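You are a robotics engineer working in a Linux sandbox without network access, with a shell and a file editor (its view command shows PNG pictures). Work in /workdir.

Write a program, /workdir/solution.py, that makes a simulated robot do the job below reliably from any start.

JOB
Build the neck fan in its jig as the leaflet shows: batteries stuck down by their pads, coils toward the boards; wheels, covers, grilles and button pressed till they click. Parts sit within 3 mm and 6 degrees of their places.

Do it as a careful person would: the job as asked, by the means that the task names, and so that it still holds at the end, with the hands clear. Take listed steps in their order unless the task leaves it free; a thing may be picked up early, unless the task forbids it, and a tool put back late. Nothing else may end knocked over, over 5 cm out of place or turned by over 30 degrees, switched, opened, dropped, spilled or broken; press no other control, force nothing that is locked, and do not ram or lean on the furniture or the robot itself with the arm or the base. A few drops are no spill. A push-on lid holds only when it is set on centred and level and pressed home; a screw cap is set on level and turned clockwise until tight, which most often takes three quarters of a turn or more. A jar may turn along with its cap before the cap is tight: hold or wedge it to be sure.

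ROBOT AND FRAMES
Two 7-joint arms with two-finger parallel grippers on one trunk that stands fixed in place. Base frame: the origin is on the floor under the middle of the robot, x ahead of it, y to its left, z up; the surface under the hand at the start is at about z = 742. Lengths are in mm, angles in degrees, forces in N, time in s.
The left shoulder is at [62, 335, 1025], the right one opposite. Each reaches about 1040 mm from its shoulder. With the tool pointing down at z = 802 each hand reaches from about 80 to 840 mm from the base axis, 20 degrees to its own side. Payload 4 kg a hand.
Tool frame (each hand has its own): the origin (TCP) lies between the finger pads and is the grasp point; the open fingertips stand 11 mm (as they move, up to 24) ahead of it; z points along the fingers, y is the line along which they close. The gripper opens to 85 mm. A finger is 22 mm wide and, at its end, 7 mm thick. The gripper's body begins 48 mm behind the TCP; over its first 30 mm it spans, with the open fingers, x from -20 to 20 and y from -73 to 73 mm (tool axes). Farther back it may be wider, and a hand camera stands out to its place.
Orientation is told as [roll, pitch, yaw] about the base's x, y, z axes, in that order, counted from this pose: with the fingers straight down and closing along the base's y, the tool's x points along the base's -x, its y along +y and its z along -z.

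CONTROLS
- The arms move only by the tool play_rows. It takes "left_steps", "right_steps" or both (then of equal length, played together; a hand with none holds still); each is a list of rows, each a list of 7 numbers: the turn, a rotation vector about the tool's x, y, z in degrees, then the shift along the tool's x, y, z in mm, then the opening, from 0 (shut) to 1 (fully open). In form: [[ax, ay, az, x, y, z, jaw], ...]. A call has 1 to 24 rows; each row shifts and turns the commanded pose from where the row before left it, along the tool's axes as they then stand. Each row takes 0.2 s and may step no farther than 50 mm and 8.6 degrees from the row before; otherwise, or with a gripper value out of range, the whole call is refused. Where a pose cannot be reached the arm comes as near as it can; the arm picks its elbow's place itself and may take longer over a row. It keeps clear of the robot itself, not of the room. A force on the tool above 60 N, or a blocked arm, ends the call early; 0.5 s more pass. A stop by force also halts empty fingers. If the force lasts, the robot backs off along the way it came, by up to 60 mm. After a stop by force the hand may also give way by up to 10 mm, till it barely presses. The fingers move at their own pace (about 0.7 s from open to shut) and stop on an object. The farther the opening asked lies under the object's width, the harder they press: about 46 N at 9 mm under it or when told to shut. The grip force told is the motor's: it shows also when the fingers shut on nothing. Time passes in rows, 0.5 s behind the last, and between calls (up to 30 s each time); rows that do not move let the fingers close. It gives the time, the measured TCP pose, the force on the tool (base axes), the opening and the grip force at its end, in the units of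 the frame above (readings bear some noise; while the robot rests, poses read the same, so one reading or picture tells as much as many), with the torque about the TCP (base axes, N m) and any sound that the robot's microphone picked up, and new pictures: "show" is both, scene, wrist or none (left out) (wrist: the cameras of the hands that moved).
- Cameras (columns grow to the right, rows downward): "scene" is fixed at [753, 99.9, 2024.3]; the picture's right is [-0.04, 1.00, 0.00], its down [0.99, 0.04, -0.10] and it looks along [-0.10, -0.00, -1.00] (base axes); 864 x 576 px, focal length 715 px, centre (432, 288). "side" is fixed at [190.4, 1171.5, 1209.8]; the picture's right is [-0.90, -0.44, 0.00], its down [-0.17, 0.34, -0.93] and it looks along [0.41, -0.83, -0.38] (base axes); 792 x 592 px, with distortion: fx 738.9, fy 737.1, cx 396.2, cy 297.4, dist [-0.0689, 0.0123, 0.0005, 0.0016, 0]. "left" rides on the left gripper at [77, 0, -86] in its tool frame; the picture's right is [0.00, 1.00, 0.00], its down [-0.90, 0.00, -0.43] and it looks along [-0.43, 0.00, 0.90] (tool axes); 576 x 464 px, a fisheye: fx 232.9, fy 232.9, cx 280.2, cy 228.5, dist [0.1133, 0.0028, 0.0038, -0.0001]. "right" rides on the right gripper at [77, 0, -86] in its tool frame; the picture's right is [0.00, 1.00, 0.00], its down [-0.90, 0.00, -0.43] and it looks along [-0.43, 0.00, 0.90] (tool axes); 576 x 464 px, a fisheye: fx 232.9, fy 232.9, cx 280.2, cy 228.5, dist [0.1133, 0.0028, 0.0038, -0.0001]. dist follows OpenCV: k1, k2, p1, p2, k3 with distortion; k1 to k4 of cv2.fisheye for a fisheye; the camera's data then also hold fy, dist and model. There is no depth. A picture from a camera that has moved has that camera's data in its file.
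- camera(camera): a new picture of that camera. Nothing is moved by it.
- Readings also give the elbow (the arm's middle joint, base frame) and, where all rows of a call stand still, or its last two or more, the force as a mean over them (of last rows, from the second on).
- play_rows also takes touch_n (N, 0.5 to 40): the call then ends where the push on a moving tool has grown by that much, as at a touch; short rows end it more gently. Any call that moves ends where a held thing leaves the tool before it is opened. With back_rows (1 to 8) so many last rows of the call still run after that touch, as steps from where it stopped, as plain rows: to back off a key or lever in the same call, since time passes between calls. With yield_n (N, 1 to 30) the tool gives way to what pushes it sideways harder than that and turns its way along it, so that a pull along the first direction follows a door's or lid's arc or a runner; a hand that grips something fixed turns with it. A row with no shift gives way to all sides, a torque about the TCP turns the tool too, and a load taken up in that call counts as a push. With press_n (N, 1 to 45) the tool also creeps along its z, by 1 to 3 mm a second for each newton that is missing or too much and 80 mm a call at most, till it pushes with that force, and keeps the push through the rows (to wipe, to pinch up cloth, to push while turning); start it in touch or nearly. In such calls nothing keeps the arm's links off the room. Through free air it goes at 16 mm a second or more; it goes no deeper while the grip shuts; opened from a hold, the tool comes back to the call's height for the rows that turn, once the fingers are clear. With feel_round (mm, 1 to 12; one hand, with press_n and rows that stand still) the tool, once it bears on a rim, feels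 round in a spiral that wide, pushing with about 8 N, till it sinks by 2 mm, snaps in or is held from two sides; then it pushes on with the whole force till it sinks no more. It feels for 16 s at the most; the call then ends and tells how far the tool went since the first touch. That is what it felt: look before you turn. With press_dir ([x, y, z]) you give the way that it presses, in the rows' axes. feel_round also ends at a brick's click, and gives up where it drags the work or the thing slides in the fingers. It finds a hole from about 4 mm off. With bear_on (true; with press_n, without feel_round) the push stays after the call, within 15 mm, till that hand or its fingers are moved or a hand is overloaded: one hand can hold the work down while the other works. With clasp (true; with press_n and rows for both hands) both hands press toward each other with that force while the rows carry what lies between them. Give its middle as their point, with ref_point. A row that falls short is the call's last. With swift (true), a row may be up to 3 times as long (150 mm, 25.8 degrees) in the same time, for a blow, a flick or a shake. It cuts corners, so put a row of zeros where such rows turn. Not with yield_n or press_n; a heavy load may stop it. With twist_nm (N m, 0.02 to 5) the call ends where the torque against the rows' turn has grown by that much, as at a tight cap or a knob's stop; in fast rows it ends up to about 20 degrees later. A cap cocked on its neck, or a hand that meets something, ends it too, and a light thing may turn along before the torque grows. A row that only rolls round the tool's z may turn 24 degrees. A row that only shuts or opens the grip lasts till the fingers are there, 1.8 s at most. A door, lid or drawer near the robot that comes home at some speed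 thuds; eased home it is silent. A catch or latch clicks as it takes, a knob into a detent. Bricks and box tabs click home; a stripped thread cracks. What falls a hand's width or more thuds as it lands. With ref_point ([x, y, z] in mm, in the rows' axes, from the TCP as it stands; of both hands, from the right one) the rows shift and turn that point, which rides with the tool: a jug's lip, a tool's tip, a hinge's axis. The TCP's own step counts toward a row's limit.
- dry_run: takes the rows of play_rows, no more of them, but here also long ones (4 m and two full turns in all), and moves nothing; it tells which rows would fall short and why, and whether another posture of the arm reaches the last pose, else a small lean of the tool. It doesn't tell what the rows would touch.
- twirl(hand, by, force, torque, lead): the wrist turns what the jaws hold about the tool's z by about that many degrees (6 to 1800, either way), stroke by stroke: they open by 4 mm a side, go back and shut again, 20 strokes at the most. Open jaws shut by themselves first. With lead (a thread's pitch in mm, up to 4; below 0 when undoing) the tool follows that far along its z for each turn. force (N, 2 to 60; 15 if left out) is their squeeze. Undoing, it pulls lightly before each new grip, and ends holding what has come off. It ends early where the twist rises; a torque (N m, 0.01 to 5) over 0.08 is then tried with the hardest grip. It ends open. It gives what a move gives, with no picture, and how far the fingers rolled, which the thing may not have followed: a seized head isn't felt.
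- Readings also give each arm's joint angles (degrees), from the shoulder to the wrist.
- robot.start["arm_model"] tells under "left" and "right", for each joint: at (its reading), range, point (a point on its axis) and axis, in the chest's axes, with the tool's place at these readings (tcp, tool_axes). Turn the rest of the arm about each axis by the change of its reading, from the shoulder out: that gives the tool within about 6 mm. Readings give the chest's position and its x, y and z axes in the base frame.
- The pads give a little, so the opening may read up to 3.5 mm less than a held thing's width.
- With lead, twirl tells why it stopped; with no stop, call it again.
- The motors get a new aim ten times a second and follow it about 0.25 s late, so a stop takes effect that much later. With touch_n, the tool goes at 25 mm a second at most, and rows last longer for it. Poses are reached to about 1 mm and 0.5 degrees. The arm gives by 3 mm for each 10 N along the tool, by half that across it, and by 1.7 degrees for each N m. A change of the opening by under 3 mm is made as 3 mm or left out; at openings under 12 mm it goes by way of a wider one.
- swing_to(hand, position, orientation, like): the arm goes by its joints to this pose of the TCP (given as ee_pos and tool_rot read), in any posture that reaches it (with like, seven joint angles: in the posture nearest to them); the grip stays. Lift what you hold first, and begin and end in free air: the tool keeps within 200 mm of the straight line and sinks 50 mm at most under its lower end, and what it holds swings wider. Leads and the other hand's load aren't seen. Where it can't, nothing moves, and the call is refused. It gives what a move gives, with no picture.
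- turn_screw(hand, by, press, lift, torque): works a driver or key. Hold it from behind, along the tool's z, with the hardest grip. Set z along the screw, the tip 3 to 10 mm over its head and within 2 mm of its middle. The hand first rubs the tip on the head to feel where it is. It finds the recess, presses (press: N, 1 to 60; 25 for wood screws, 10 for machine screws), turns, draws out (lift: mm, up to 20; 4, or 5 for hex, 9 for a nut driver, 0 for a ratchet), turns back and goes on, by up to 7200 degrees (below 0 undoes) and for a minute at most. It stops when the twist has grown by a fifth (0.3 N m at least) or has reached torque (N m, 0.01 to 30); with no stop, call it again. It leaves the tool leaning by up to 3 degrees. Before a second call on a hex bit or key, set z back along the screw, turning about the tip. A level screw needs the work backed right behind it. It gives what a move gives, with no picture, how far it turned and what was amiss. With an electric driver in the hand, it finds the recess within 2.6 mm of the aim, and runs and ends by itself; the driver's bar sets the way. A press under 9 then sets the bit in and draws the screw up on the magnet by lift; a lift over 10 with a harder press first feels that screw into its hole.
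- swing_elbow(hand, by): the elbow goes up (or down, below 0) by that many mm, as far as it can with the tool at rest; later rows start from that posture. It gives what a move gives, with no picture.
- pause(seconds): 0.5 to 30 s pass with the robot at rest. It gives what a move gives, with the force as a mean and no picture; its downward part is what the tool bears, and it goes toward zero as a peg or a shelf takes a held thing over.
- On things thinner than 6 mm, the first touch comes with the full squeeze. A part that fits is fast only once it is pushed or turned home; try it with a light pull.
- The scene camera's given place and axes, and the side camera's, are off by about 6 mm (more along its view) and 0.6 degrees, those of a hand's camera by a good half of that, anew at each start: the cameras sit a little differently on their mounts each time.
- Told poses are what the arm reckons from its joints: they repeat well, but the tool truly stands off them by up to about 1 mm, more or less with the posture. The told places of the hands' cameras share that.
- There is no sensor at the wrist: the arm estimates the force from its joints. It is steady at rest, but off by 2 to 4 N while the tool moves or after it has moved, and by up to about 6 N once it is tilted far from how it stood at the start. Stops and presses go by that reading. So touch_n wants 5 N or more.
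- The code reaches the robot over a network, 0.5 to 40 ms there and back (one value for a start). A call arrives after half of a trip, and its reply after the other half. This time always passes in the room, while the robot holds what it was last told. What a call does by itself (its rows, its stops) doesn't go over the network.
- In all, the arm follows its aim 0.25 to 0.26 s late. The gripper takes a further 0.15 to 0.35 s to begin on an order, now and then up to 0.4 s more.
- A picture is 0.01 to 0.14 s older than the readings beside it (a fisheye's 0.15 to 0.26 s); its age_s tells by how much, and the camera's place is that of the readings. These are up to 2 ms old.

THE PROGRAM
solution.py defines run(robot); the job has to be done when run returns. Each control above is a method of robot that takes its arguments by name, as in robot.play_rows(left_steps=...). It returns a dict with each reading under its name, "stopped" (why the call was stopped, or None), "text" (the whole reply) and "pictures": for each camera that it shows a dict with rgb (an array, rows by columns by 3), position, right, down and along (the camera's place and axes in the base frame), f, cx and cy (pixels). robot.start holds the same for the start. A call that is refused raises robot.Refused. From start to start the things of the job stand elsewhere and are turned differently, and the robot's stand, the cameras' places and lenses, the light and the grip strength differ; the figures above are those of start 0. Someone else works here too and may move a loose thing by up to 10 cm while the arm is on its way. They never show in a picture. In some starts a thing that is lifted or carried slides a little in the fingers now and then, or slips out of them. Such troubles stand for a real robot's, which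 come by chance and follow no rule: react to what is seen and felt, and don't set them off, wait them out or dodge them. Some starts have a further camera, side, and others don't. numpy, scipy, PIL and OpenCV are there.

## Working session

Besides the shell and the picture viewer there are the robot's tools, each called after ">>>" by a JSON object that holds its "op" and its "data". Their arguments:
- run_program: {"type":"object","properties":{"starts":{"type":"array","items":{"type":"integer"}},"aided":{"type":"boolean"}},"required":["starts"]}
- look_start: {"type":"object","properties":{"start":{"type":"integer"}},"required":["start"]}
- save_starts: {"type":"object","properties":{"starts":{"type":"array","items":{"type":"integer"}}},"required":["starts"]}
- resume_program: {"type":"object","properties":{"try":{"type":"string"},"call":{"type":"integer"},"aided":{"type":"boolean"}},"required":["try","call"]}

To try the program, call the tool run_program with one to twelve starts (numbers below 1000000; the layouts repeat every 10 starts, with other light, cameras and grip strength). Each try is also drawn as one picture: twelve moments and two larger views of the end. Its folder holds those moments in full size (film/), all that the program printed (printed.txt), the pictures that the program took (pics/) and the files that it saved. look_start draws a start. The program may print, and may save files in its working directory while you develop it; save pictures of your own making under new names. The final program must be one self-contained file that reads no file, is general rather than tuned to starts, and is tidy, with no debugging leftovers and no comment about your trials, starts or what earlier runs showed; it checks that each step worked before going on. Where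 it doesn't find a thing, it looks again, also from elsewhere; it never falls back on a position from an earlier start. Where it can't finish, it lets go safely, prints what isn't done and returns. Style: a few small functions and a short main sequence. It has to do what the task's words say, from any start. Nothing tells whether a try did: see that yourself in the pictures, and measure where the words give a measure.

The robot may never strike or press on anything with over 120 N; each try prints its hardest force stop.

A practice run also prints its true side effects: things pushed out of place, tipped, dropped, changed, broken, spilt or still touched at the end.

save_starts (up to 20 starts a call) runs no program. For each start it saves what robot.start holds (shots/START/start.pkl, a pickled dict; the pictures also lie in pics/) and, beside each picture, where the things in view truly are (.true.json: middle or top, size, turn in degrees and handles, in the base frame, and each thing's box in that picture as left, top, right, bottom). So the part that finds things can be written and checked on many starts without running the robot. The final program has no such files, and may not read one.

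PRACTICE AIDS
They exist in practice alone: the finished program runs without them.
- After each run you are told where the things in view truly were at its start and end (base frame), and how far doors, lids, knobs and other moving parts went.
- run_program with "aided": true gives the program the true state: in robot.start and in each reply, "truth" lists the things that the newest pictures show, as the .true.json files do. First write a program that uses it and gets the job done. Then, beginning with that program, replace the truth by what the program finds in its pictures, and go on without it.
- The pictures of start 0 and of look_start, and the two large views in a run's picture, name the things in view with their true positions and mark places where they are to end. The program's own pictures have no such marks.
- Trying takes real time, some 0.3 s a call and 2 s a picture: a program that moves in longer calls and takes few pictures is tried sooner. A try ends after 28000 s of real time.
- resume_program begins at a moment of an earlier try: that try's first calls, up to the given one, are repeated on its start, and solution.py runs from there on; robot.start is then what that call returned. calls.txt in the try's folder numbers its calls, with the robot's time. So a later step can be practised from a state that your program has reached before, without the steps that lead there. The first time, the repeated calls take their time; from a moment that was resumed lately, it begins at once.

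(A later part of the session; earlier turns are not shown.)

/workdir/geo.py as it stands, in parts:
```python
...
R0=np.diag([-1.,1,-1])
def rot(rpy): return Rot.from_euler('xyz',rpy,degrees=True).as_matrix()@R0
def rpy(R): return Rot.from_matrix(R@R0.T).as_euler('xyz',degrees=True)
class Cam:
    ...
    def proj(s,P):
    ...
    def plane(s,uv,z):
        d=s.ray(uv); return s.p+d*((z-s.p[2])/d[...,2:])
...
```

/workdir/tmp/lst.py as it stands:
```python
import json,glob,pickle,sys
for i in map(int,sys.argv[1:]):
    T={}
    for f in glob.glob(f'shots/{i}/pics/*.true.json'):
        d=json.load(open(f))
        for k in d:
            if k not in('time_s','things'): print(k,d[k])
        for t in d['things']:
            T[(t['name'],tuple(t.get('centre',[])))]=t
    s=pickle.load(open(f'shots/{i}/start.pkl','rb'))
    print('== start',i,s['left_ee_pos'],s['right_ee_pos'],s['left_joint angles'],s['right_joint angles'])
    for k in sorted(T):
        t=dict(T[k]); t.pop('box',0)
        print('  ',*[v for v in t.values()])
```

>>> {"op": "run_program", "data": {"starts": [0], "aided": true}}

```text
start 0: the program ran to its end; ended at 23 s after 27 calls; force stops 0; side effects: none; picture: runs/003_start0/film.png
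truly, at the start (base frame, mm): left bare shell middle [642.0, 320.0, 753.0], turned -84.0 degrees; blower motor middle [472.0, 174.0, 749.0], turned 168.0 degrees; window plate middle [697.0, 605.0, 747.0], turned -142.0 degrees; padded battery middle [870.0, -160.0, 752.0], turned 140.0 degrees; charging board middle [853.0, 471.0, 747.0], turned -64.0 degrees; right bare shell middle [710.0, -54.0, 753.0], turned -84.0 degrees; blower motor middle [744.0, -303.0, 749.0], turned 34.0 degrees; window plate middle [596.0, -311.0, 747.0], turned 4.0 degrees; padded battery middle [707.0, -377.0, 752.0], turned 131.0 degrees; control board middle [735.0, -243.0, 747.0], turned -55.0 degrees; neck band middle [575.0, 408.0, 748.0], turned -163.0 degrees; blower wheel middle [594.0, 691.0, 749.0], turned -60.0 degrees; left shell cover middle [352.0, 285.0, 750.0], turned -170.0 degrees; blue intake grille middle [712.0, 412.0, 747.0], turned -76.0 degrees; blower wheel middle [958.0, -305.0, 749.0], turned 148.0 degrees; right shell cover middle [699.0, -154.0, 751.0], turned -89.0 degrees
truly, at the end (base frame, mm): left bare shell middle [642.0, 320.0, 753.0], turned -84.0 degrees; blower motor middle [472.0, 174.0, 749.0], turned 168.0 degrees; window plate middle [697.0, 605.0, 747.0], turned -142.0 degrees; padded battery middle [870.0, -160.0, 752.0], turned 140.0 degrees; charging board middle [853.0, 471.0, 747.0], turned -64.0 degrees; right bare shell middle [710.0, -54.0, 753.0], turned -84.0 degrees; blower motor middle [744.0, -303.0, 749.0], turned 34.0 degrees; window plate middle [596.0, -311.0, 747.0], turned 4.0 degrees; padded battery middle [707.0, -377.0, 752.0], turned 131.0 degrees; control board middle [735.0, -243.0, 747.0], turned -55.0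 degrees; neck band middle [575.0, 408.0, 748.0], turned -163.0 degrees; blower wheel middle [594.0, 691.0, 749.0], turned -60.0 degrees; left shell cover middle [352.0, 285.0, 750.0], turned -170.0 degrees; blue intake grille middle [712.0, 412.0, 747.0], turned -76.0 degrees; blower wheel middle [958.0, -305.0, 749.0], turned 148.0 degrees; right shell cover middle [699.0, -154.0, 751.0], turned -89.0 degrees
ment: [-0.39, -0.04, -0.04]
right_opening: 85.3
right_grasp_force: 0.1
right_joint angles: [-37.3, 10.7, -39.5, 106.4, 7.5, 65.5, 175.2]
right_elbow: [115.1, -379.9, 1439.0]
left joints allow a turn about the tool's z of: [360.0, -50.0]
chest position: [0.2, -0.1, 1024.9]
chest axes: [[1.0, 0.0, 0.0], [0.0, 1.0, 0.0], [0.0, 0.0, 1.0]]
go left [937.8 370.5 969.2] [  0. -38.   2.] -> [938.3, 372.2, 969.9] [0.2, -37.7, 1.9] [-0.8, -0.1, 0.3] [6.8, 65.9, 49.9, 28.0, -53.3, 58.1, -165.4] None 6.0
go left [942.1 265.5 969.2] [  0. -38.   2.] -> [942.5, 265.6, 970.3] [0.0, -38.5, 2.2] [-1.0, 0.5, -0.5] [16.1, 67.9, 58.1, 26.0, -55.2, 58.8, -175.6] None 7.1
go left [946.3 160.5 969.2] [  0. -38.   2.] -> [941.6, 241.9, 968.6] [-0.1, -38.4, 2.1] [-1.3, 0.3, -0.1] [19.9, 73.8, 90.7, 25.2, -86.6, 66.6, -175.5] None 8.6
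go left [950.6  55.5 969.2] [  0. -38.   2.] -> [941.0, 234.2, 968.9] [-0.1, -38.5, 1.7] [-0.3, 0.3, -0.4] [20.3, 73.7, 90.5, 25.1, -86.2, 66.5, -175.7] None 9.3
go left [902.7  54.6 892.9] [  0. -38.   2.] -> [933.4, 204.7, 955.3] [-0.2, -38.5, 1.7] [-0.2, -1.6, 0.1] [24.7, 75.2, 92.8, 29.4, -87.9, 65.9, -175.7] None 10.8
go left [898.5 159.6 892.9] [  0. -38.   2.] -> [899.6, 159.2, 894.1] [-0.5, -38.4, 2.4] [-0.9, -0.6, 0.3] [36.3, 79.3, 91.7, 46.9, -90.2, 60.7, -169.7] None 12.5
go left [894.2 264.6 892.9] [  0. -38.   2.] -> [894.1, 263.5, 892.9] [0.2, -37.9, 1.8] [0.0, -1.4, -0.7] [31.1, 77.6, 89.0, 55.2, -94.6, 61.4, -154.1] None 14.5
go left [890.  369.6 892.9] [  0. -38.   2.] -> [890.0, 370.0, 893.3] [0.1, -37.9, 1.9] [0.2, 0.7, -1.1] [22.6, 76.2, 86.6, 57.8, -98.7, 63.2, -142.1] None 15.8
go left [847.1 368.8 824.5] [  0. -38.   2.] -> [846.6, 368.8, 824.7] [0.2, -38.1, 1.8] [-0.4, 0.4, 0.3] [28.2, 79.7, 83.2, 73.7, -106.9, 59.7, -128.7] None 16.7
go left [851.3 263.8 824.5] [  0. -38.   2.] -> [852.1, 264.5, 824.8] [0.3, -37.9, 2.0] [0.3, 0.7, -0.6] [37.3, 80.8, 84.7, 70.8, -101.6, 56.3, -142.0] None 17.8
go left [855.6 158.8 824.5] [  0. -38.   2.] -> [855.6, 158.0, 824.8] [-0.2, -38.0, 2.1] [-0.2, 0.7, 0.7] [44.0, 82.6, 86.8, 63.8, -95.3, 54.5, -158.2] None 18.9
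go left [859.8  53.8 824.5] [  0. -38.   2.] -> [858.7, 67.0, 826.1] [-0.3, -38.0, 2.1] [-0.2, -0.4, -0.5] [46.8, 83.9, 88.2, 52.3, -87.0, 54.4, -175.6] None 20.1
taken dict_keys(['stopped', 'text', 'taken', 'truth', 'pictures'])
go left [ 650  380 1020] [0. 0. 0.] -> [649.5, 380.0, 1018.8] [-0.1, -0.3, 0.0] [3.8, 0.2, 0.4] [21.6, 57.7, 87.1, 53.3, -62.0, 106.4, -144.9] None 22.7
```

```bash
cd /workdir; head -40 runs/003_start0/printed.txt | cut -c1-200; ls runs/003_start0 runs/003_start0/pics runs/003_start0/film; head -5 runs/003_start0/calls.txt | cut -c1-200
```

```text
/workdir/runs/003_start0
[-0.84641907 -0.03425982  0.53141417]
go right [ 400 -350 1000] [0. 0. 0.] -> [399.7, -349.7, 1000.1] [0.1, -0.1, 0.1] [-0.5, 2.5, -2.0] [-37.6, 10.7, -39.7, 106.4, 7.4, 65.4, 175.4] None 2.3
go left [ 650  380 1020] [  0. -38.   2.] -> [649.7, 378.9, 1020.1] [0.1, -37.9, 1.8] [-1.0, -0.1, -0.3] [31.3, 23.3, 51.9, 103.7, -51.1, 31.7, -132.1] None 3.9
t: 3.9
left_ee_pos: [649.7, 378.9, 1020.1]
left_tool_rot: [0.1, -37.9, 1.8]
left_ft_force: [-1.0, -0.1, -0.3]
left_moment: [0.18, -0.17, -0.05]
left_opening: 85.3
left_grasp_force: 0.0
left_joint angles: [31.3, 23.3, 51.9, 103.7, -51.1, 31.7, -132.1]
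left_elbow: [209.9, 248.1, 1409.0]
right_ee_pos: [399.9, -349.5, 1000.0]
right_tool_rot: [0.0, 0.0, 0.1]
right_ft_force: [-0.5, 2.3, -1.9]
right_moment: [-0.39, -0.04, -0.04]
right_opening: 85.3
right_grasp_force: 0.1
right_joint angles: [-37.3, 10.7, -39.5, 106.4, 7.5, 65.5, 175.2]
right_elbow: [115.1, -379.9, 1439.0]
left joints allow a turn about the tool's z of: [360.0, -50.0]
chest position: [0.2, -0.1, 1024.9]
chest axes: [[1.0, 0.0, 0.0], [0.0, 1.0, 0.0], [0.0, 0.0, 1.0]]
go left [937.8 370.5 969.2] [  0. -38.   2.] -> [938.3, 372.2, 969.9] [0.2, -37.7, 1.9] [-0.8, -0.1, 0.3] [6.8, 65.9, 49.9, 28.0, -53.3, 58.1, -165.4] None 6.0
go left [942.1 265.5 969.2] [  0. -38.   2.] -> [942.5, 265.6, 970.3] [0.0, -38.5, 2.2] [-1.0, 0.5, -0.5] [16.1, 67.9, 58.1, 26.0, -55.2, 58.8, -175.6] None 7.1
go left [946.3 160.5 969.2] [  0. -38.   2.] -> [941.6, 241.9, 968.6] [-0.1, -38.4, 2.1] [-1.3, 0.3, -0.1] [19.9, 73.8, 90.7, 25.2, -86.6, 66.6, -175.5] None 8.6
go left [950.6  55.5 969.2] [  0. -38.   2.] -> [941.0, 234.2, 968.9] [-0.1, -38.5, 1.7] [-0.3, 0.3, -0.4] [20.3, 73.7, 90.5, 25.1, -86.2, 66.5, -175.7] None 9.3
go left [902.7  54.6 892.9] [  0. -38.   2.] -> [933.4, 204.7, 955.3] [-0.2, -38.5, 1.7] [-0.2, -1.6, 0.1] [24.7, 75.2, 92.8, 29.4, -87.9, 65.9, -175.7] None 10.8
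go left [898.5 159.6 892.9] [  0. -38.   2.] -> [899.6, 159.2, 894.1] [-0.5, -38.4, 2.4] [-0.9, -0.6, 0.3] [36.3, 79.3, 91.7, 46.9, -90.2, 60.7, -169.7] None 12.5
go left [894.2 264.6 892.9] [  0. -38.   2.] -> [894.1, 263.5, 892.9] [0.2, -37.9, 1.8] [0.0, -1.4, -0.7] [31.1, 77.6, 89.0, 55.2, -94.6, 61.4, -154.1] None 14.5
go left [890.  369.6 892.9] [  0. -38.   2.] -> [890.0, 370.0, 893.3] [0.1, -37.9, 1.9] [0.2, 0.7, -1.1] [22.6, 76.2, 86.6, 57.8, -98.7, 63.2, -142.1] None 15.8
go left [847.1 368.8 824.5] [  0. -38.   2.] -> [846.6, 368.8, 824.7] [0.2, -38.1, 1.8] [-0.4, 0.4, 0.3] [28.2, 79.7, 83.2, 73.7, -106.9, 59.7, -128.7] None 16.7
go left [851.3 263.8 824.5] [  0. -38.   2.] -> [852.1, 264.5, 824.8] [0.3, -37.9, 2.0] [0.3, 0.7, -0.6] [37.3, 80.8, 84.7, 70.8, -101.6, 56.3, -142.0] None 17.8
go left [855.6 158.8 824.5] [  0. -38.   2.] -> [855.6, 158.0, 824.8] [-0.2, -38.0, 2.1] [-0.2, 0.7, 0.7] [44.0, 82.6, 86.8, 63.8, -95.3, 54.5, -158.2] None 18.9
go left [859.8  53.8 824.5] [  0. -38.   2.] -> [858.7, 67.0, 826.1] [-0.3, -38.0, 2.1] [-0.2, -0.4, -0.5] [46.8, 83.9, 88.2, 52.3, -87.0, 54.4, -175.6] None 20.1
taken dict_keys(['stopped', 'text', 'taken', 'truth', 'pictures'])
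go left [ 650  380 1020] [0. 0. 0.] -> [649.5, 380.0, 1018.8] [-0.1, -0.3, 0.0] [3.8, 0.2, 0.4] [21.6, 57.7, 87.1, 53.3, -62.0, 106.4, -144.9] None 22.7
runs/003_start0:
calls.txt
film
film.png
pics
printed.txt
solution.py

runs/003_start0/film:
00_0s.png
01_0s.png
02_6s.png
03_6s.png
04_6s.png
05_12s.png
06_12s.png
07_18s.png
08_18s.png
09_18s.png
10_23s.png
11_23s.png

runs/003_start0/pics:
000_left.json
000_left.png
000_right.json
000_right.png
000_scene.json
000_scene.png
000_side.json
000_side.png
005_left.json
005_left.png
007_left.json
007_left.png
009_left.json
009_left.png
011_left.json
011_left.png
013_left.json
013_left.png
016_left.json
016_left.png
018_left.json
018_left.png
020_left.json
020_left.png
022_left.json
022_left.png
025_left.json
025_left.png
027_left.json
027_left.png
029_left.json
029_left.png
1 2.3 s play_rows
2 3.9 s play_rows
3 6.0 s play_rows
4 6.0 s camera
5 7.1 s play_rows
```

View /workdir/runs/003_start0/film.png

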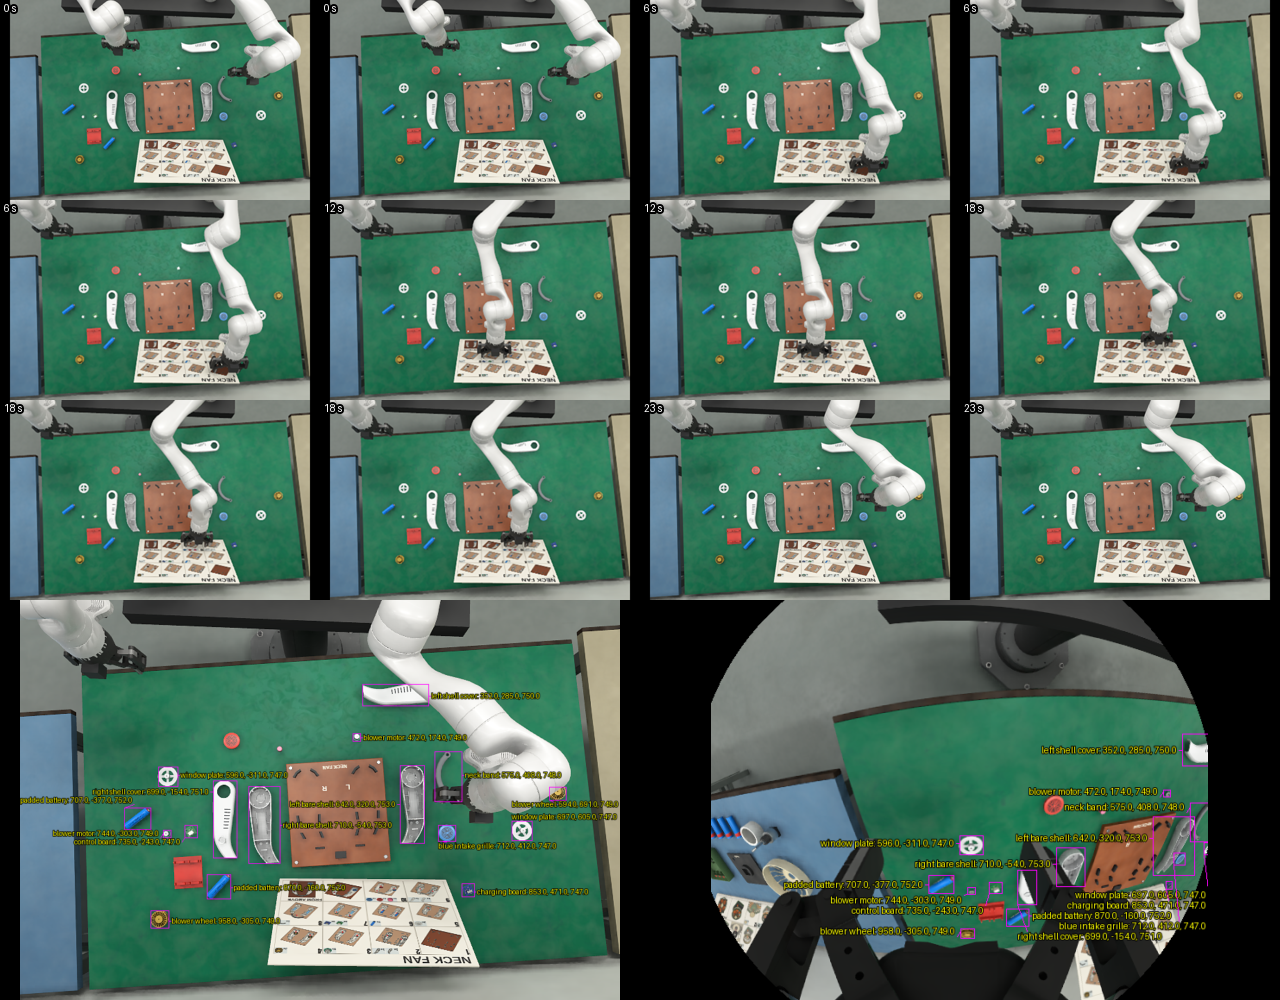

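```bash
cd /workdir && cat > util.py <<'E'
import json, glob, pickle
from geo import *
def load(path):
    d=json.load(open(path[:-4]+'.json')); d['rgb']=cv2.imread(path)[:,:,::-1].copy(); return Cam(d)
def warp(c,o,ex,ey,w,h,res):
    u,v=np.meshgrid(np.arange(w/res)*res,np.arange(h/res)*res)
    uv=c.proj(o+u[...,None]*ex+v[...,None]*ey).astype(np.float32)
    return cv2.remap(c.rgb,uv[...,0],uv[...,1],cv2.INTER_CUBIC)
def save(n,im): cv2.imwrite('/workdir/tmp/'+n+'.png',im[:,:,::-1] if im.ndim==3 else im)
def grid(ims,n):
    h=max(i.shape[0] for i in ims); w=max(i.shape[1] for i in ims)
    ims=[np.pad(i if i.ndim==3 else np.dstack([i]*3),((0,h-i.shape[0]),(0,w-i.shape[1]),(0,0))) for i in ims]
    while len(ims)%n: ims.append(ims[0]*0)
    return np.vstack([np.hstack(ims[i:i+n]) for i in range(0,len(ims),n)])
E
cat > tmp/leaf.py <<'E'
import sys; sys.path.insert(0,'/workdir')
from util import *
TL=np.array([970,424,1005.]);TR=np.array([987,4,1005.]);BL=np.array([805,421,742.])
ex=(TR-TL); ey=BL-TL; ux=ex/np.linalg.norm(ex); uy=ey/np.linalg.norm(ey)
f={(0,0):5,(0,1):7,(0,2):13,(0,3):16,(1,2):16,(1,3):29,(1,1):18,(1,0):20,(2,0):22,(2,1):25,(2,2):27,(2,3):29}
ims=[]
for j,v in enumerate([.25,.54,.80]):
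  for i in range(4):
    c=load(f'runs/003_start0/pics/{f[j,i]:03d}_left.png')
    o=TL+ex*(i/4+.125)+ey*v-ux*60-uy*52
    ims.append(warp(c,o,ux,uy,120,104,.2))
save('l0',grid(ims[:6],3)); save('l1',grid(ims[6:],3))
E
python3 tmp/leaf.py
```

```text
(no output)
```

View /workdir/tmp/l0.png

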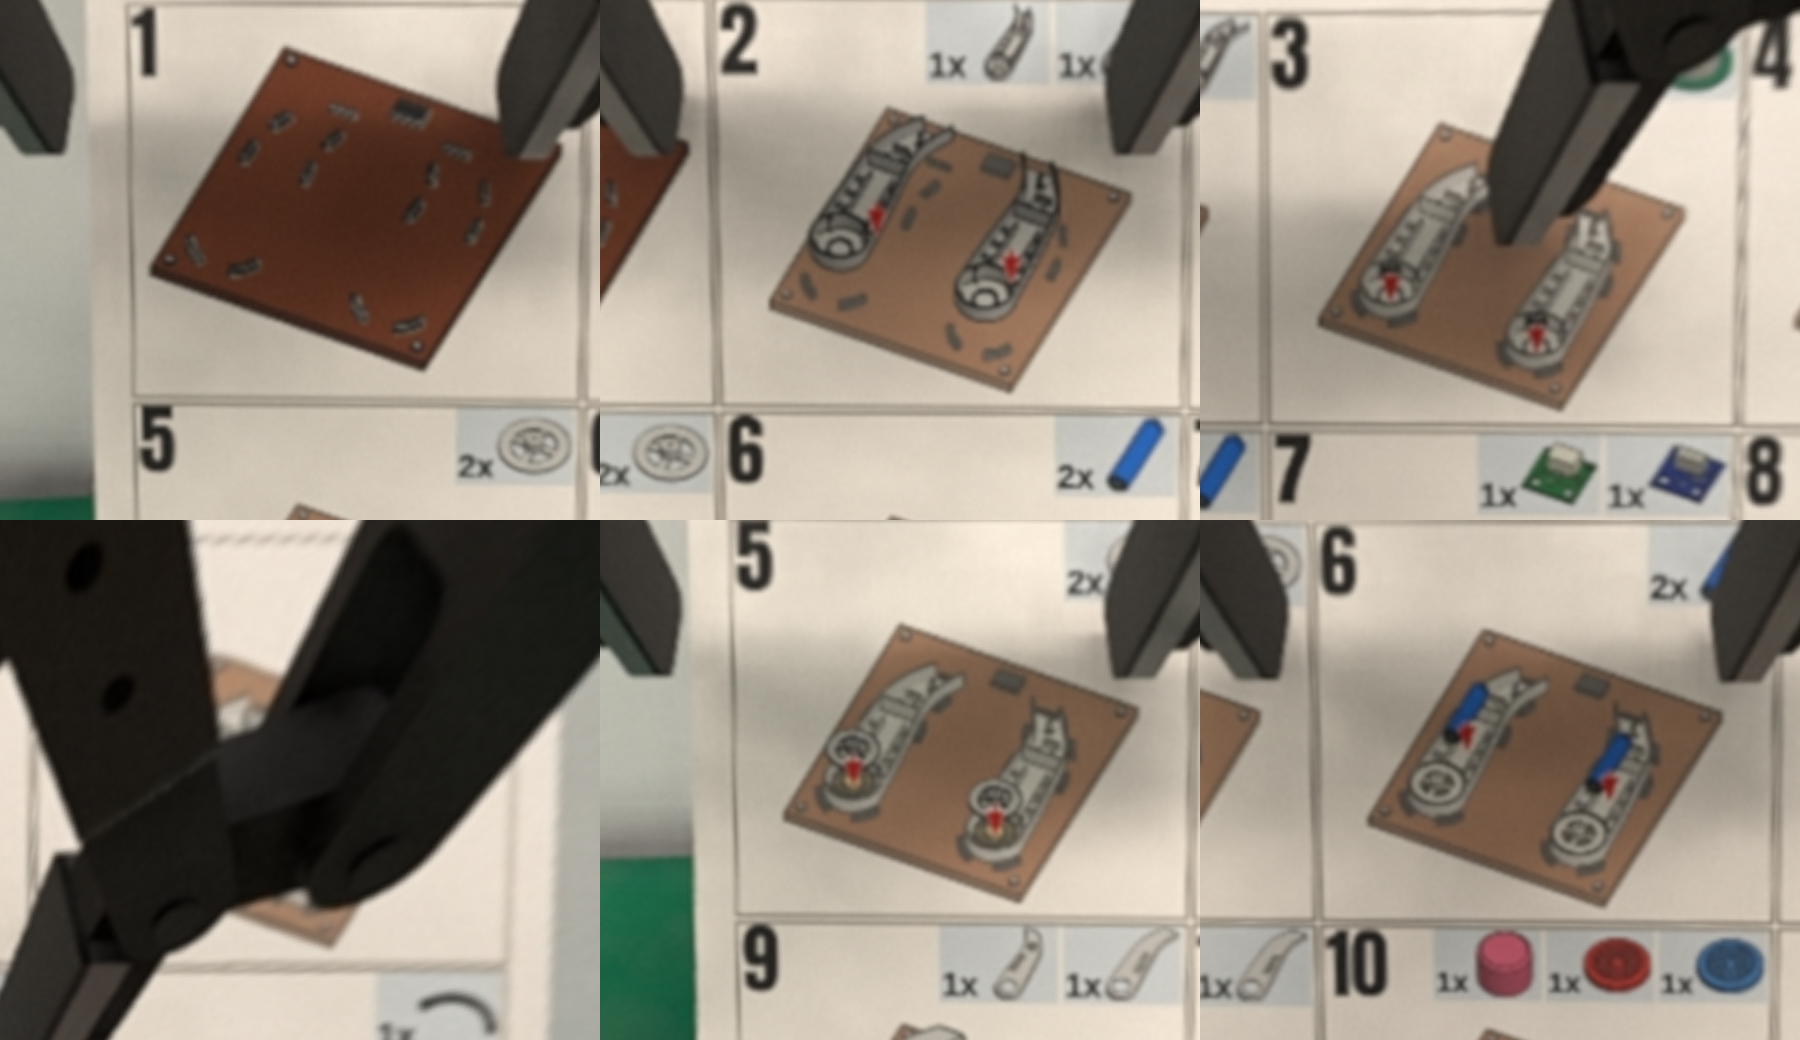

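View /workdir/tmp/l1.png

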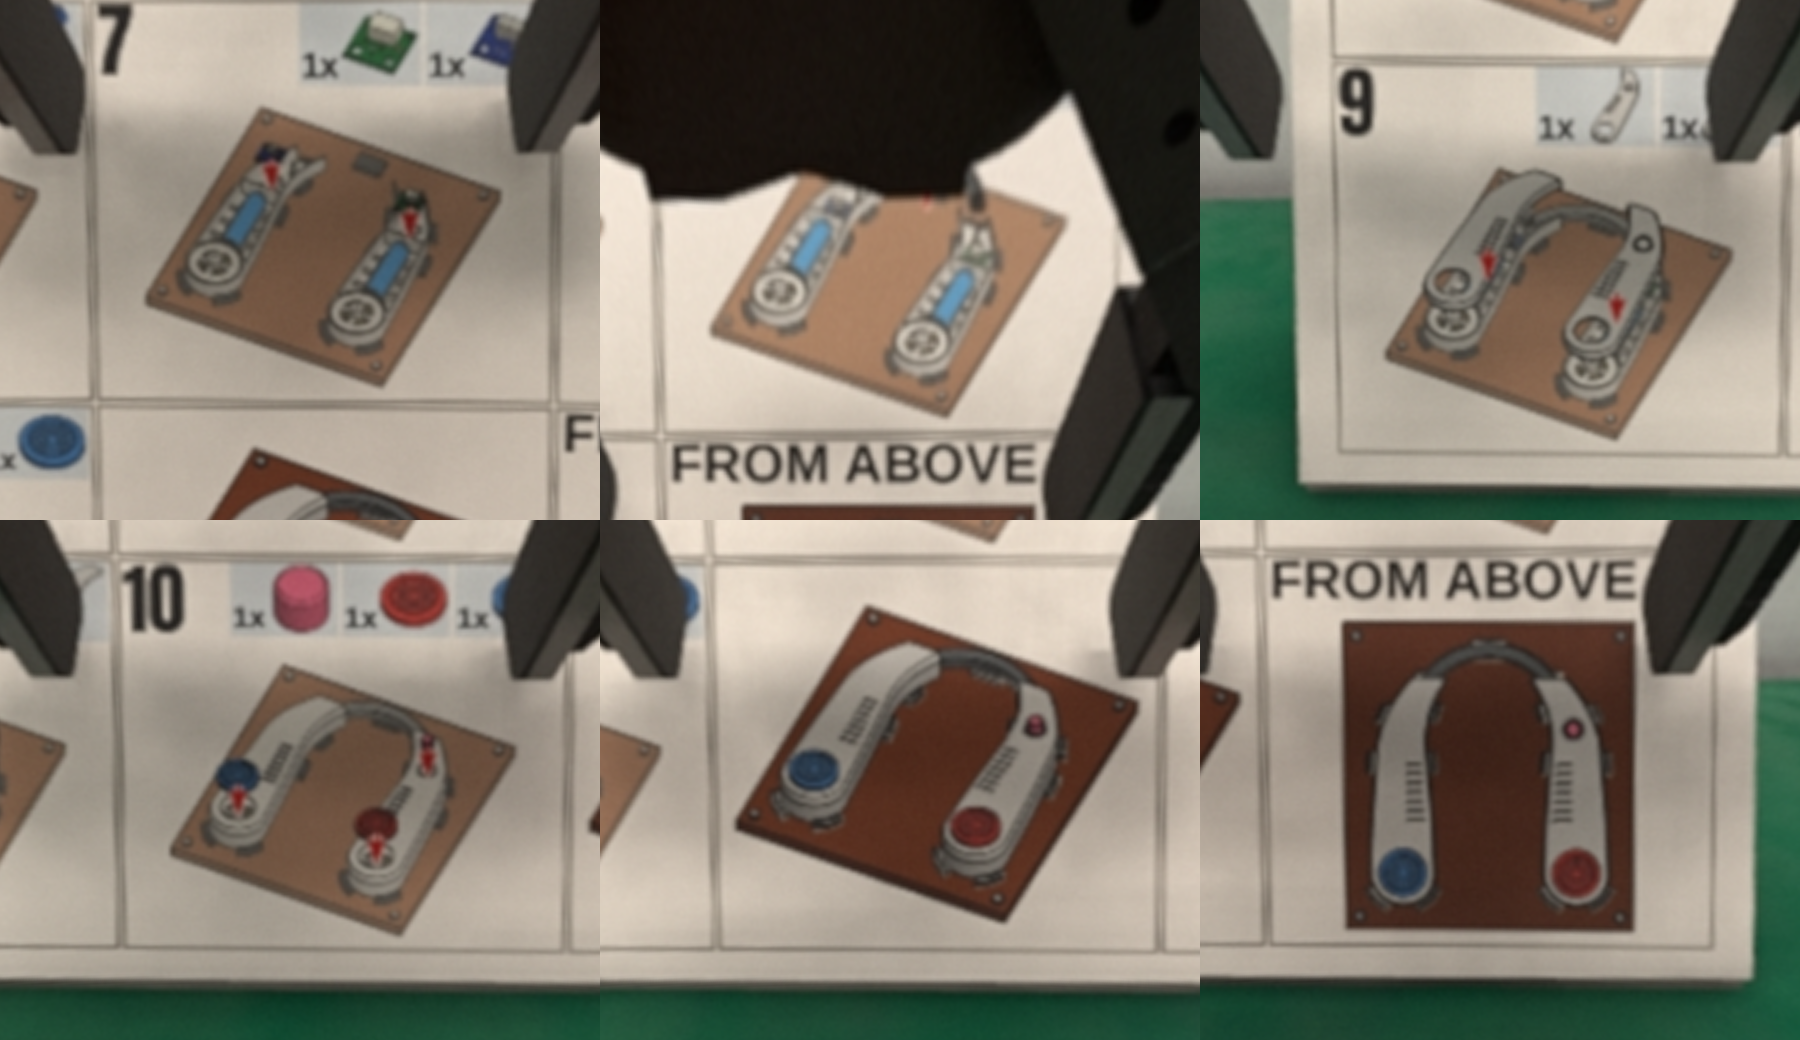

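```bash
cd /workdir && cat > tmp/cams.py <<'E'
import sys; sys.path.insert(0,'/workdir')
from util import *
ims=[];ors=[]
for i in range(20):
    s=pickle.load(open(f'shots/{i}/start.pkl','rb'))
    out=[]
    for h in('left','right'):
        p=s['pictures'][h]; c=Cam(p)
        R=rot(s[h+'_tool_rot']); t=R.T@(c.p-s[h+'_ee_pos'])
        g=cv2.cvtColor(c.rgb,cv2.COLOR_RGB2GRAY).astype(float)[40:300,100:480]
        gm=lambda g:np.hypot(cv2.Sobel(g,-1,1,0),cv2.Sobel(g,-1,0,1))
        sh=np.percentile(gm(g),99.7)/np.percentile(gm(cv2.GaussianBlur(g,(0,0),1.5)),99.7)
        nz=np.median(np.abs(g-cv2.GaussianBlur(g,(0,0),1.5)))
        out.append(f"{c.rgb.shape[:2]} f{c.f} c{c.cx},{c.cy} k{c.dist[0]} {t.round(0)} sh{sh:.2f} nz{nz:.1f}")
    print(i,*out,'side' in s['pictures'])
    z=json.load(open(f'shots/{i}/pics/000_scene.true.json'))['things'][0]['foot_top_z'][0]
    if i<10: ors.append(warp(Cam(s['pictures']['scene']),np.array([1100,800,z]),np.array([0,-1,0]),np.array([-1,0,0]),1450,900,2.5))
save('o',grid(ors,3))
E
python3 tmp/cams.py
```

```text
0 (464, 576) f232.9 c280.2,228.5 k0.1133 [ 78.  -1. -87.] sh1.64 nz0.7 (464, 576) f232.9 c280.2,228.5 k0.1133 [ 78.  -1. -87.] sh1.74 nz1.5 True
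1 (464, 576) f232.9 c280.2,228.5 k0.1133 [ 78.  -1. -87.] sh2.17 nz1.8 (464, 576) f232.9 c280.2,228.5 k0.1133 [ 78.  -1. -87.] sh1.72 nz1.5 True
2 (464, 576) f232.9 c280.2,228.5 k0.1133 [ 78.  -1. -87.] sh2.22 nz0.7 (464, 576) f232.9 c280.2,228.5 k0.1133 [ 78.  -1. -87.] sh1.82 nz1.2 True
3 (464, 576) f232.9 c280.2,228.5 k0.1133 [ 78.  -1. -87.] sh2.24 nz1.1 (464, 576) f232.9 c280.2,228.5 k0.1133 [ 78.  -1. -87.] sh2.03 nz0.8 True
4 (464, 576) f232.9 c280.2,228.5 k0.1133 [ 78.  -1. -87.] sh1.74 nz1.1 (464, 576) f232.9 c280.2,228.5 k0.1133 [ 77.  -1. -87.] sh1.61 nz1.7 True
5 (464, 576) f232.9 c280.2,228.5 k0.1133 [ 78.  -1. -87.] sh1.51 nz0.7 (464, 576) f232.9 c280.2,228.5 k0.1133 [ 78.  -1. -87.] sh1.86 nz0.9 True
6 (464, 576) f232.9 c280.2,228.5 k0.1133 [ 78.  -1. -87.] sh1.91 nz1.2 (464, 576) f232.9 c280.2,228.5 k0.1133 [ 78.  -1. -87.] sh1.85 nz0.6 True
7 (464, 576) f232.9 c280.2,228.5 k0.1133 [ 77.  -1. -86.] sh1.83 nz0.9 (464, 576) f232.9 c280.2,228.5 k0.1133 [ 77.  -1. -87.] sh2.12 nz0.9 True
8 (464, 576) f232.9 c280.2,228.5 k0.1133 [ 78.  -1. -87.] sh1.72 nz0.6 (464, 576) f232.9 c280.2,228.5 k0.1133 [ 78.  -1. -87.] sh2.55 nz1.2 True
9 (464, 576) f232.9 c280.2,228.5 k0.1133 [ 78.  -1. -87.] sh1.72 nz1.1 (464, 576) f232.9 c280.2,228.5 k0.1133 [ 77.  -1. -87.] sh1.91 nz0.6 True
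10 (464, 576) f232.9 c280.2,228.5 k0.1133 [ 78.  -1. -87.] sh2.03 nz0.9 (464, 576) f232.9 c280.2,228.5 k0.1133 [ 77.  -1. -87.] sh1.76 nz1.2 True
11 (464, 576) f232.9 c280.2,228.5 k0.1133 [ 78.  -1. -87.] sh1.63 nz1.1 (464, 576) f232.9 c280.2,228.5 k0.1133 [ 77.  -1. -87.] sh1.84 nz1.6 True
12 (464, 576) f232.9 c280.2,228.5 k0.1133 [ 78.  -1. -87.] sh1.87 nz0.9 (464, 576) f232.9 c280.2,228.5 k0.1133 [ 78.  -1. -87.] sh2.11 nz1.3 True
13 (464, 576) f232.9 c280.2,228.5 k0.1133 [ 78.  -1. -87.] sh2.08 nz0.7 (464, 576) f232.9 c280.2,228.5 k0.1133 [ 77.  -1. -87.] sh2.50 nz1.7 True
14 (464, 576) f232.9 c280.2,228.5 k0.1133 [ 78.  -1. -87.] sh1.58 nz0.6 (464, 576) f232.9 c280.2,228.5 k0.1133 [ 77.  -1. -87.] sh1.95 nz1.2 True
15 (464, 576) f232.9 c280.2,228.5 k0.1133 [ 78.  -1. -87.] sh1.57 nz0.8 (464, 576) f232.9 c280.2,228.5 k0.1133 [ 78.  -1. -87.] sh1.82 nz0.7 True
16 (464, 576) f232.9 c280.2,228.5 k0.1133 [ 78.  -1. -87.] sh1.59 nz0.7 (464, 576) f232.9 c280.2,228.5 k0.1133 [ 78.  -1. -87.] sh1.59 nz0.8 True
17 (464, 576) f232.9 c280.2,228.5 k0.1133 [ 78.  -1. -87.] sh2.08 nz1.8 (464, 576) f232.9 c280.2,228.5 k0.1133 [ 78.  -1. -87.] sh2.09 nz1.7 True
18 (464, 576) f232.9 c280.2,228.5 k0.1133 [ 78.  -1. -87.] sh2.02 nz1.5 (464, 576) f232.9 c280.2,228.5 k0.1133 [ 77.  -1. -87.] sh2.52 nz0.7 True
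19 (464, 576) f232.9 c280.2,228.5 k0.1133 [ 78.  -1. -87.] sh2.12 nz1.7 (464, 576) f232.9 c280.2,228.5 k0.1133 [ 78.  -1. -87.] sh2.03 nz1.0 True
```

View /workdir/tmp/o.png

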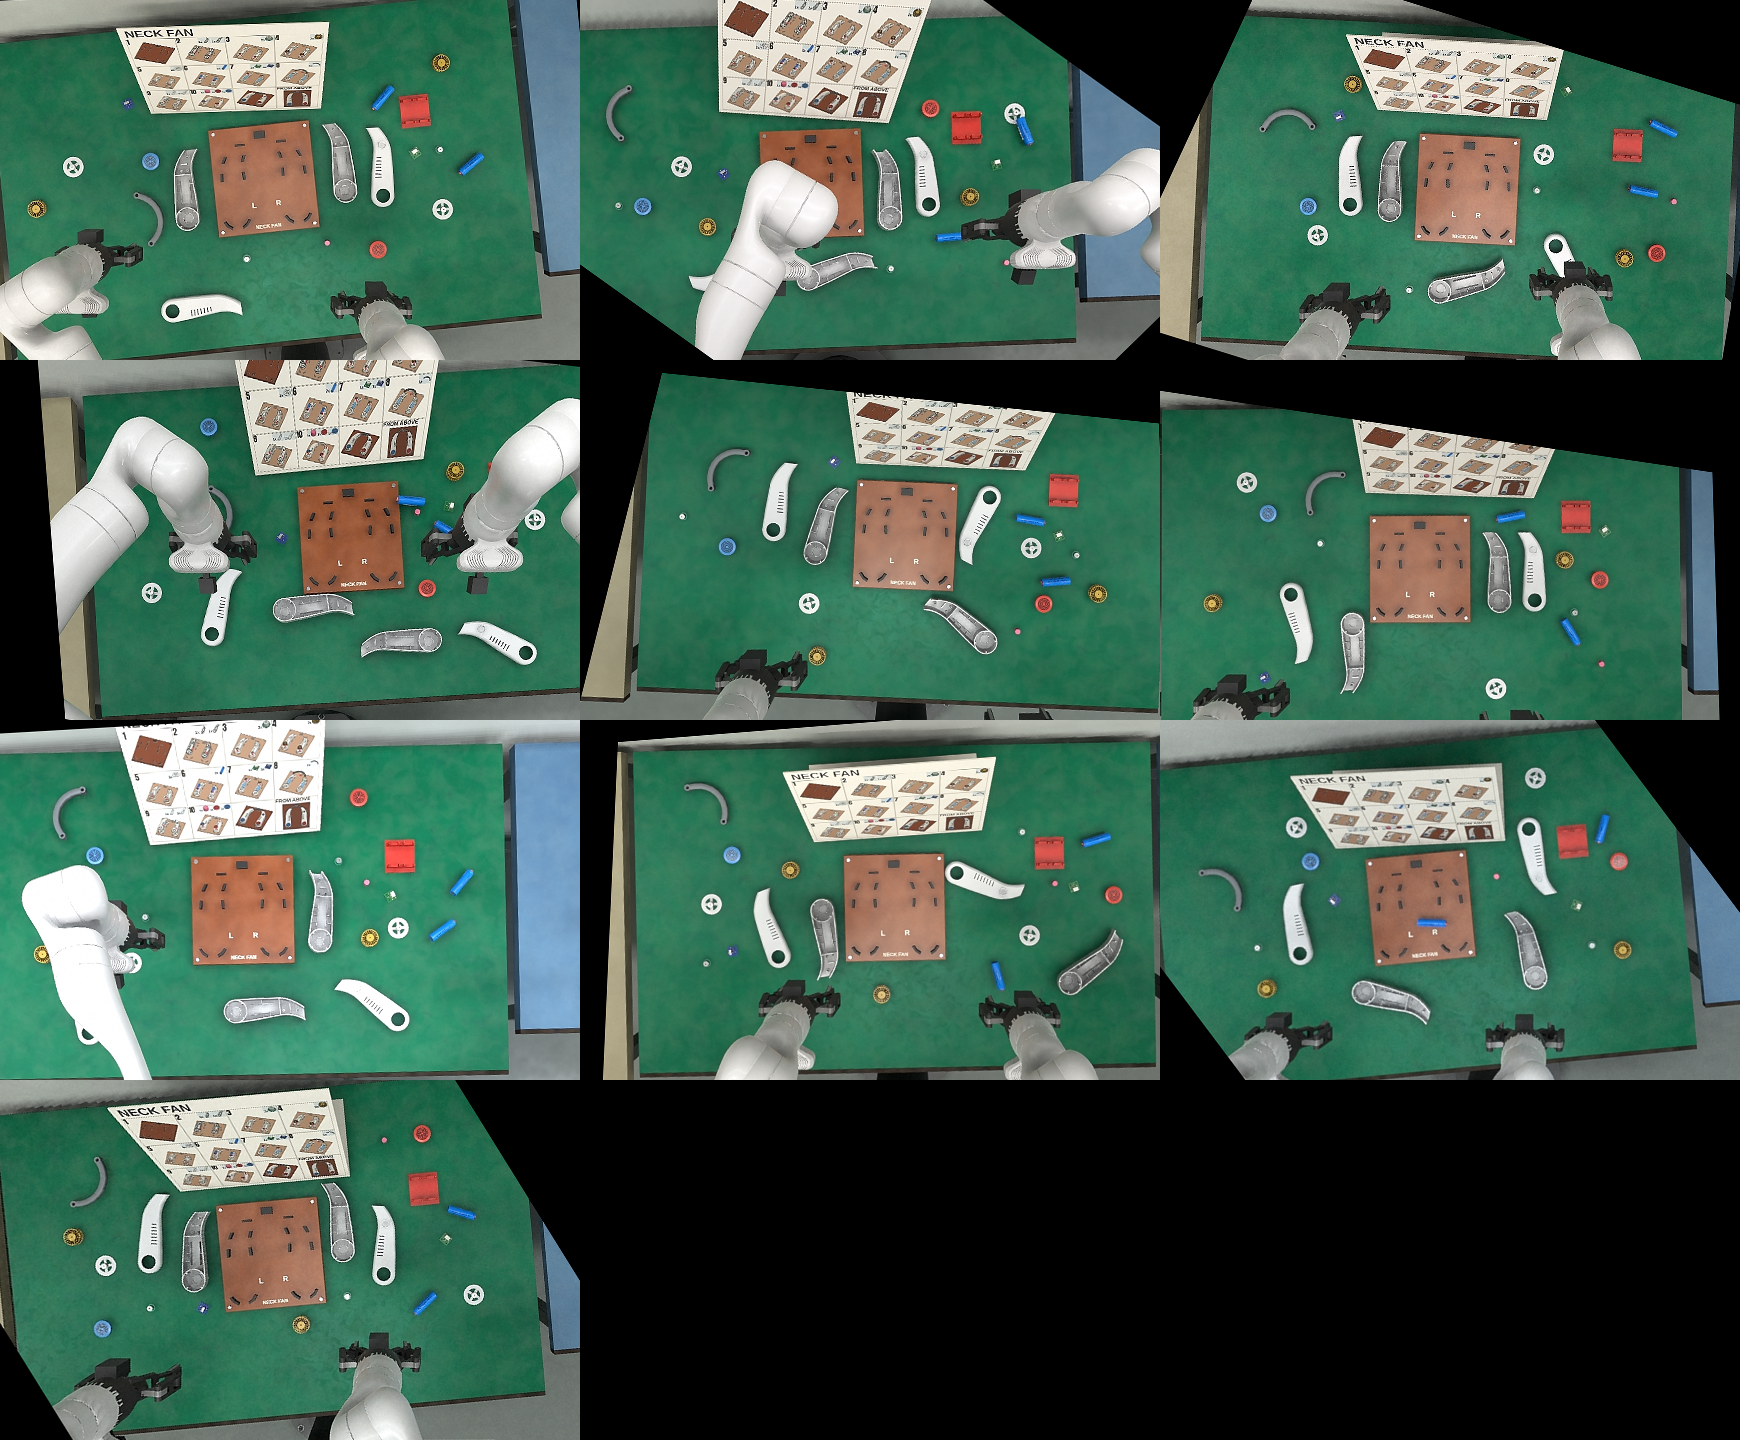

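```bash
cd /workdir && cat > mv.py <<'E'
SH={'left':np.array([60,330,1025.]),'right':np.array([60,-330,1025.])}
def wrap(a): return (a+180)%360-180
def Rz(a): return Rot.from_euler('z',a,degrees=True).as_matrix()
def split(R):
    z=-R[:,2]; ax=np.cross([0,0,1],z); s=np.linalg.norm(ax)
    tilt=ax/(s+1e-12)*np.arctan2(s,z[2]); Y=Rot.from_rotvec(-tilt).as_matrix()@R@R0
    return np.degrees(np.arctan2(Y[1,0],Y[0,0])),tilt
def join(yaw,tilt): return Rot.from_rotvec(tilt).as_matrix()@Rz(yaw)@R0
def azim(h,p,R):
    w=p-309.5*R[:,2]-SH[h]; return np.degrees(np.arctan2(w[1],w[0]))
def rows_of(poses,jaw):
    return [[*map(float,Rot.from_matrix(Ra.T@Rb).as_rotvec(degrees=True)),*map(float,Ra.T@(pb-pa)),float(jaw)] for (pa,Ra),(pb,Rb) in zip(poses,poses[1:])]
class Bot:
    def __init__(s,robot): s.r=robot; s.s=robot.start; s.log=[]
    def pose(s,h): return np.array(s.s[h+'_ee_pos']),rot(s.s[h+'_tool_rot'])
    def go(s,h,p,R,jaw=1,still=0,step=45,**k):
        p=np.array(p,float); p0,Ra=s.pose(h)
        y0,t0=split(Ra); y1,t1=split(R)
        c=azim(h,p0,Ra)+180+s.s[h+'_joint angles'][6]*(1 if h=='right' else -1); y0=c+wrap(y0-c)
        c=azim(h,p,R)+180; y1=c+wrap(y1-c)
        n=max(1,int(np.ceil(max(np.linalg.norm(p-p0)/step,np.hypot(y1-y0,np.degrees(np.linalg.norm(t1-t0)))/7.3))))
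        rows=rows_of([(p0+(p-p0)*u,join(y0+(y1-y0)*u,t0+(t1-t0)*u)) for u in np.linspace(0,1,n+1)],jaw)+[[0]*6+[jaw]]*still
        for i in range(0,len(rows),24):
            s.s=s.r.play_rows(**{h+'_steps':rows[i:i+24]},**k)
        q,Q=s.pose(h)
        print('go',h,np.round(p),np.round(rpy(R)),'err',np.round(q-p,1),np.round(Rot.from_matrix(Q@R.T).as_rotvec(degrees=True),1),'F',s.s[h+'_ft_force'],np.round(s.s[h+'_joint angles']),s.s['stopped'],s.s['t'])
        return s.s
    def snap(s,h,tag):
        r=s.r.camera(camera=h); s.log.append(dict(tag=tag,hand=h,pic=r['pictures'][h],pose=s.pose(h) if h in SH else None,truth=r.get('truth'),opening=s.s.get(h+'_opening')))
        return Cam(r['pictures'][h])
    def dump(s):
        import pickle; pickle.dump(s.log,open('log.pkl','wb'))
np.set_printoptions(suppress=True,linewidth=200)
E
python3 -c "
from util import *
s=pickle.load(open('shots/3/start.pkl','rb')); c=Cam(s['pictures']['scene'])
print(c.plane([(1437-864,870-576),(1403-864,768-576)],738))
print(c.plane([(1236-864,757-576),(1363-864,737-576),(1393-864,868-576),(1256-864,891-576)],743))
"; python3 tmp/lst.py 13
```

```text
[[ 528.3198658  -266.14062453  738.        ]
 [ 717.30817168 -241.24877677  738.        ]]
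[[ 769.23445704   42.37306175  743.        ]
 [ 782.01664706 -180.77023136  743.        ]
 [ 538.58794666 -194.16776557  743.        ]
 [ 525.75201473   31.85928942  743.        ]]
== start 13 [524.1, 143.2, 1014.7] [495.4, -222.7, 1011.2] [1.1, 32.0, -36.0, 75.1, 18.5, 78.7, 143.5] [-24.8, 34.9, -65.5, 85.9, 31.9, 79.6, 137.4]
   blower motor [606.0, -471.0, 750.0] [20.0, 20.0, 14.0] -168.0 0 [743.0, 756.0]
   blower motor [627.0, 367.0, 750.0] [20.0, 20.0, 14.0] 133.0 0 [743.0, 756.0]
   blower wheel [690.0, 471.0, 749.0] [41.0, 39.0, 13.0] 141.0 0 [743.0, 755.0]
   blower wheel [815.0, -329.0, 749.0] [41.0, 39.0, 13.0] -97.0 0 [743.0, 755.0]
   blue intake grille [932.0, 283.0, 747.0] [42.0, 42.0, 9.0] 26.0 0 [743.0, 752.0]
   charging board [655.0, 103.0, 748.0] [24.0, 24.0, 10.0] -35.0 0 [743.0, 752.0]
   control board [731.0, -315.0, 748.0] [24.0, 24.0, 10.0] 169.0 0 [743.0, 752.0]
   left bare shell [476.0, 27.0, 754.0] [68.0, 196.0, 22.0] -171.0 0 [743.0, 765.0]
   left shell cover [481.0, 257.0, 750.0] [68.0, 196.0, 15.0] -102.0 0 [743.0, 758.0]
   neck band [717.0, 252.0, 749.0] [139.0, 54.0, 12.0] -174.0 0 [743.0, 755.0]
   padded battery [668.0, -307.0, 752.0] [71.0, 18.0, 19.0] 59.0 0 [743.0, 762.0]
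   padded battery [738.0, -215.0, 759.0] [71.0, 18.0, 19.0] 91.0 12 [742.0, 775.0]
   right bare shell [388.0, -191.0, 754.0] [68.0, 196.0, 22.0] 0.0 0 [743.0, 765.0]
   right shell cover [391.0, -434.0, 752.0] [68.0, 196.0, 18.0] -30.0 0 [743.0, 761.0]
   window plate [522.0, 430.0, 748.0] [51.0, 51.0, 10.0] 82.0 0 [743.0, 752.0]
   window plate [695.0, -529.0, 748.0] [51.0, 51.0, 10.0] -178.0 0 [743.0, 752.0]
```

```bash
cd /workdir && cat geo.py mv.py > solution.py; cat >> solution.py <<'E'
def ok(h,p,R):
    d=np.linalg.norm(p-309.5*R[:,2]-SH[h]); return 265<d<722
def run(robot):
    b=Bot(robot); Z=743
    b.go('left',[400,560,950],join(200,[0,0,0]))
    b.go('right',[400,-560,950],join(160,[0,0,0]))
    b.snap('scene','scene')
    L=[('right','jig',(560,-150)),('right','jig',(550,-10)),('right','jig',(650,-75)),('right','jig',(700,-140)),('right','jig',(700,0)),
       ('right','shellR',(392,-262)),('right','shellR',(392,-195)),('right','shellR',(385,-125)),
       ('right','coverR',(360,-497)),('right','coverR',(400,-434)),('right','coverR',(420,-380)),
       ('right','grilleR',(528,-266)),('right','motor',(606,-471)),('right','plate',(695,-529)),('right','battery',(668,-307)),('right','boardR',(731,-315)),('right','wheel',(815,-329)),('right','button',(717,-241)),
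       ('left','wheel',(690,471)),('left','motor',(627,367)),('left','plate',(522,430)),('left','coverL',(420,275)),('left','coverL',(540,250)),('left','band',(670,255)),('left','band',(760,255)),('left','boardL',(655,103)),
       ('left','shellL',(472,98)),('left','shellL',(485,30)),('left','shellL',(482,-40)),('left','jig',(560,-10)),('left','jig',(680,0))]
    last='right'
    for h,name,P in L:
        if h!=last: b.go(last,[400,-560,950],join(160,[0,0,0])); last=h
        P=np.array([*P,Z+10.]); az=np.degrees(np.arctan2(P[1]-SH[h][1],P[0]-60))
        V=[]
        for rel,off,tilt in [(60,15,0),(90,85,30),(150,50,0),(210,0,0),(270,50,0),(325,15,0)]+([(30,110,25)] if name not in('jig',) else []):
            R=Rz(az+rel)@rot([0,-tilt,0]); f=Rz(az+rel)[:,0]
            p=P-f*off-R@[77,0,-86]; p[2]=Z+(48 if name[:3] in('she','jig','but','bat','boa') else 42)+tilt*.15
            if ok(h,p,R): V.append((rel,p,R))
        V.sort(key=lambda v:v[0],reverse=bool(b.s[h+'_joint angles'][6]*(1 if h=='right' else -1)>0))
        for i,(rel,p,R) in enumerate(V):
            if i==0:
                q,Q=b.pose(h)
                if q[2]<Z+70: b.go(h,q+[0,0,30],Q)
                b.go(h,p+[0,0,30],R)
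            b.go(h,p,R,still=2); b.snap(h,name)
    b.dump()
E
```

```text
(no output)
```

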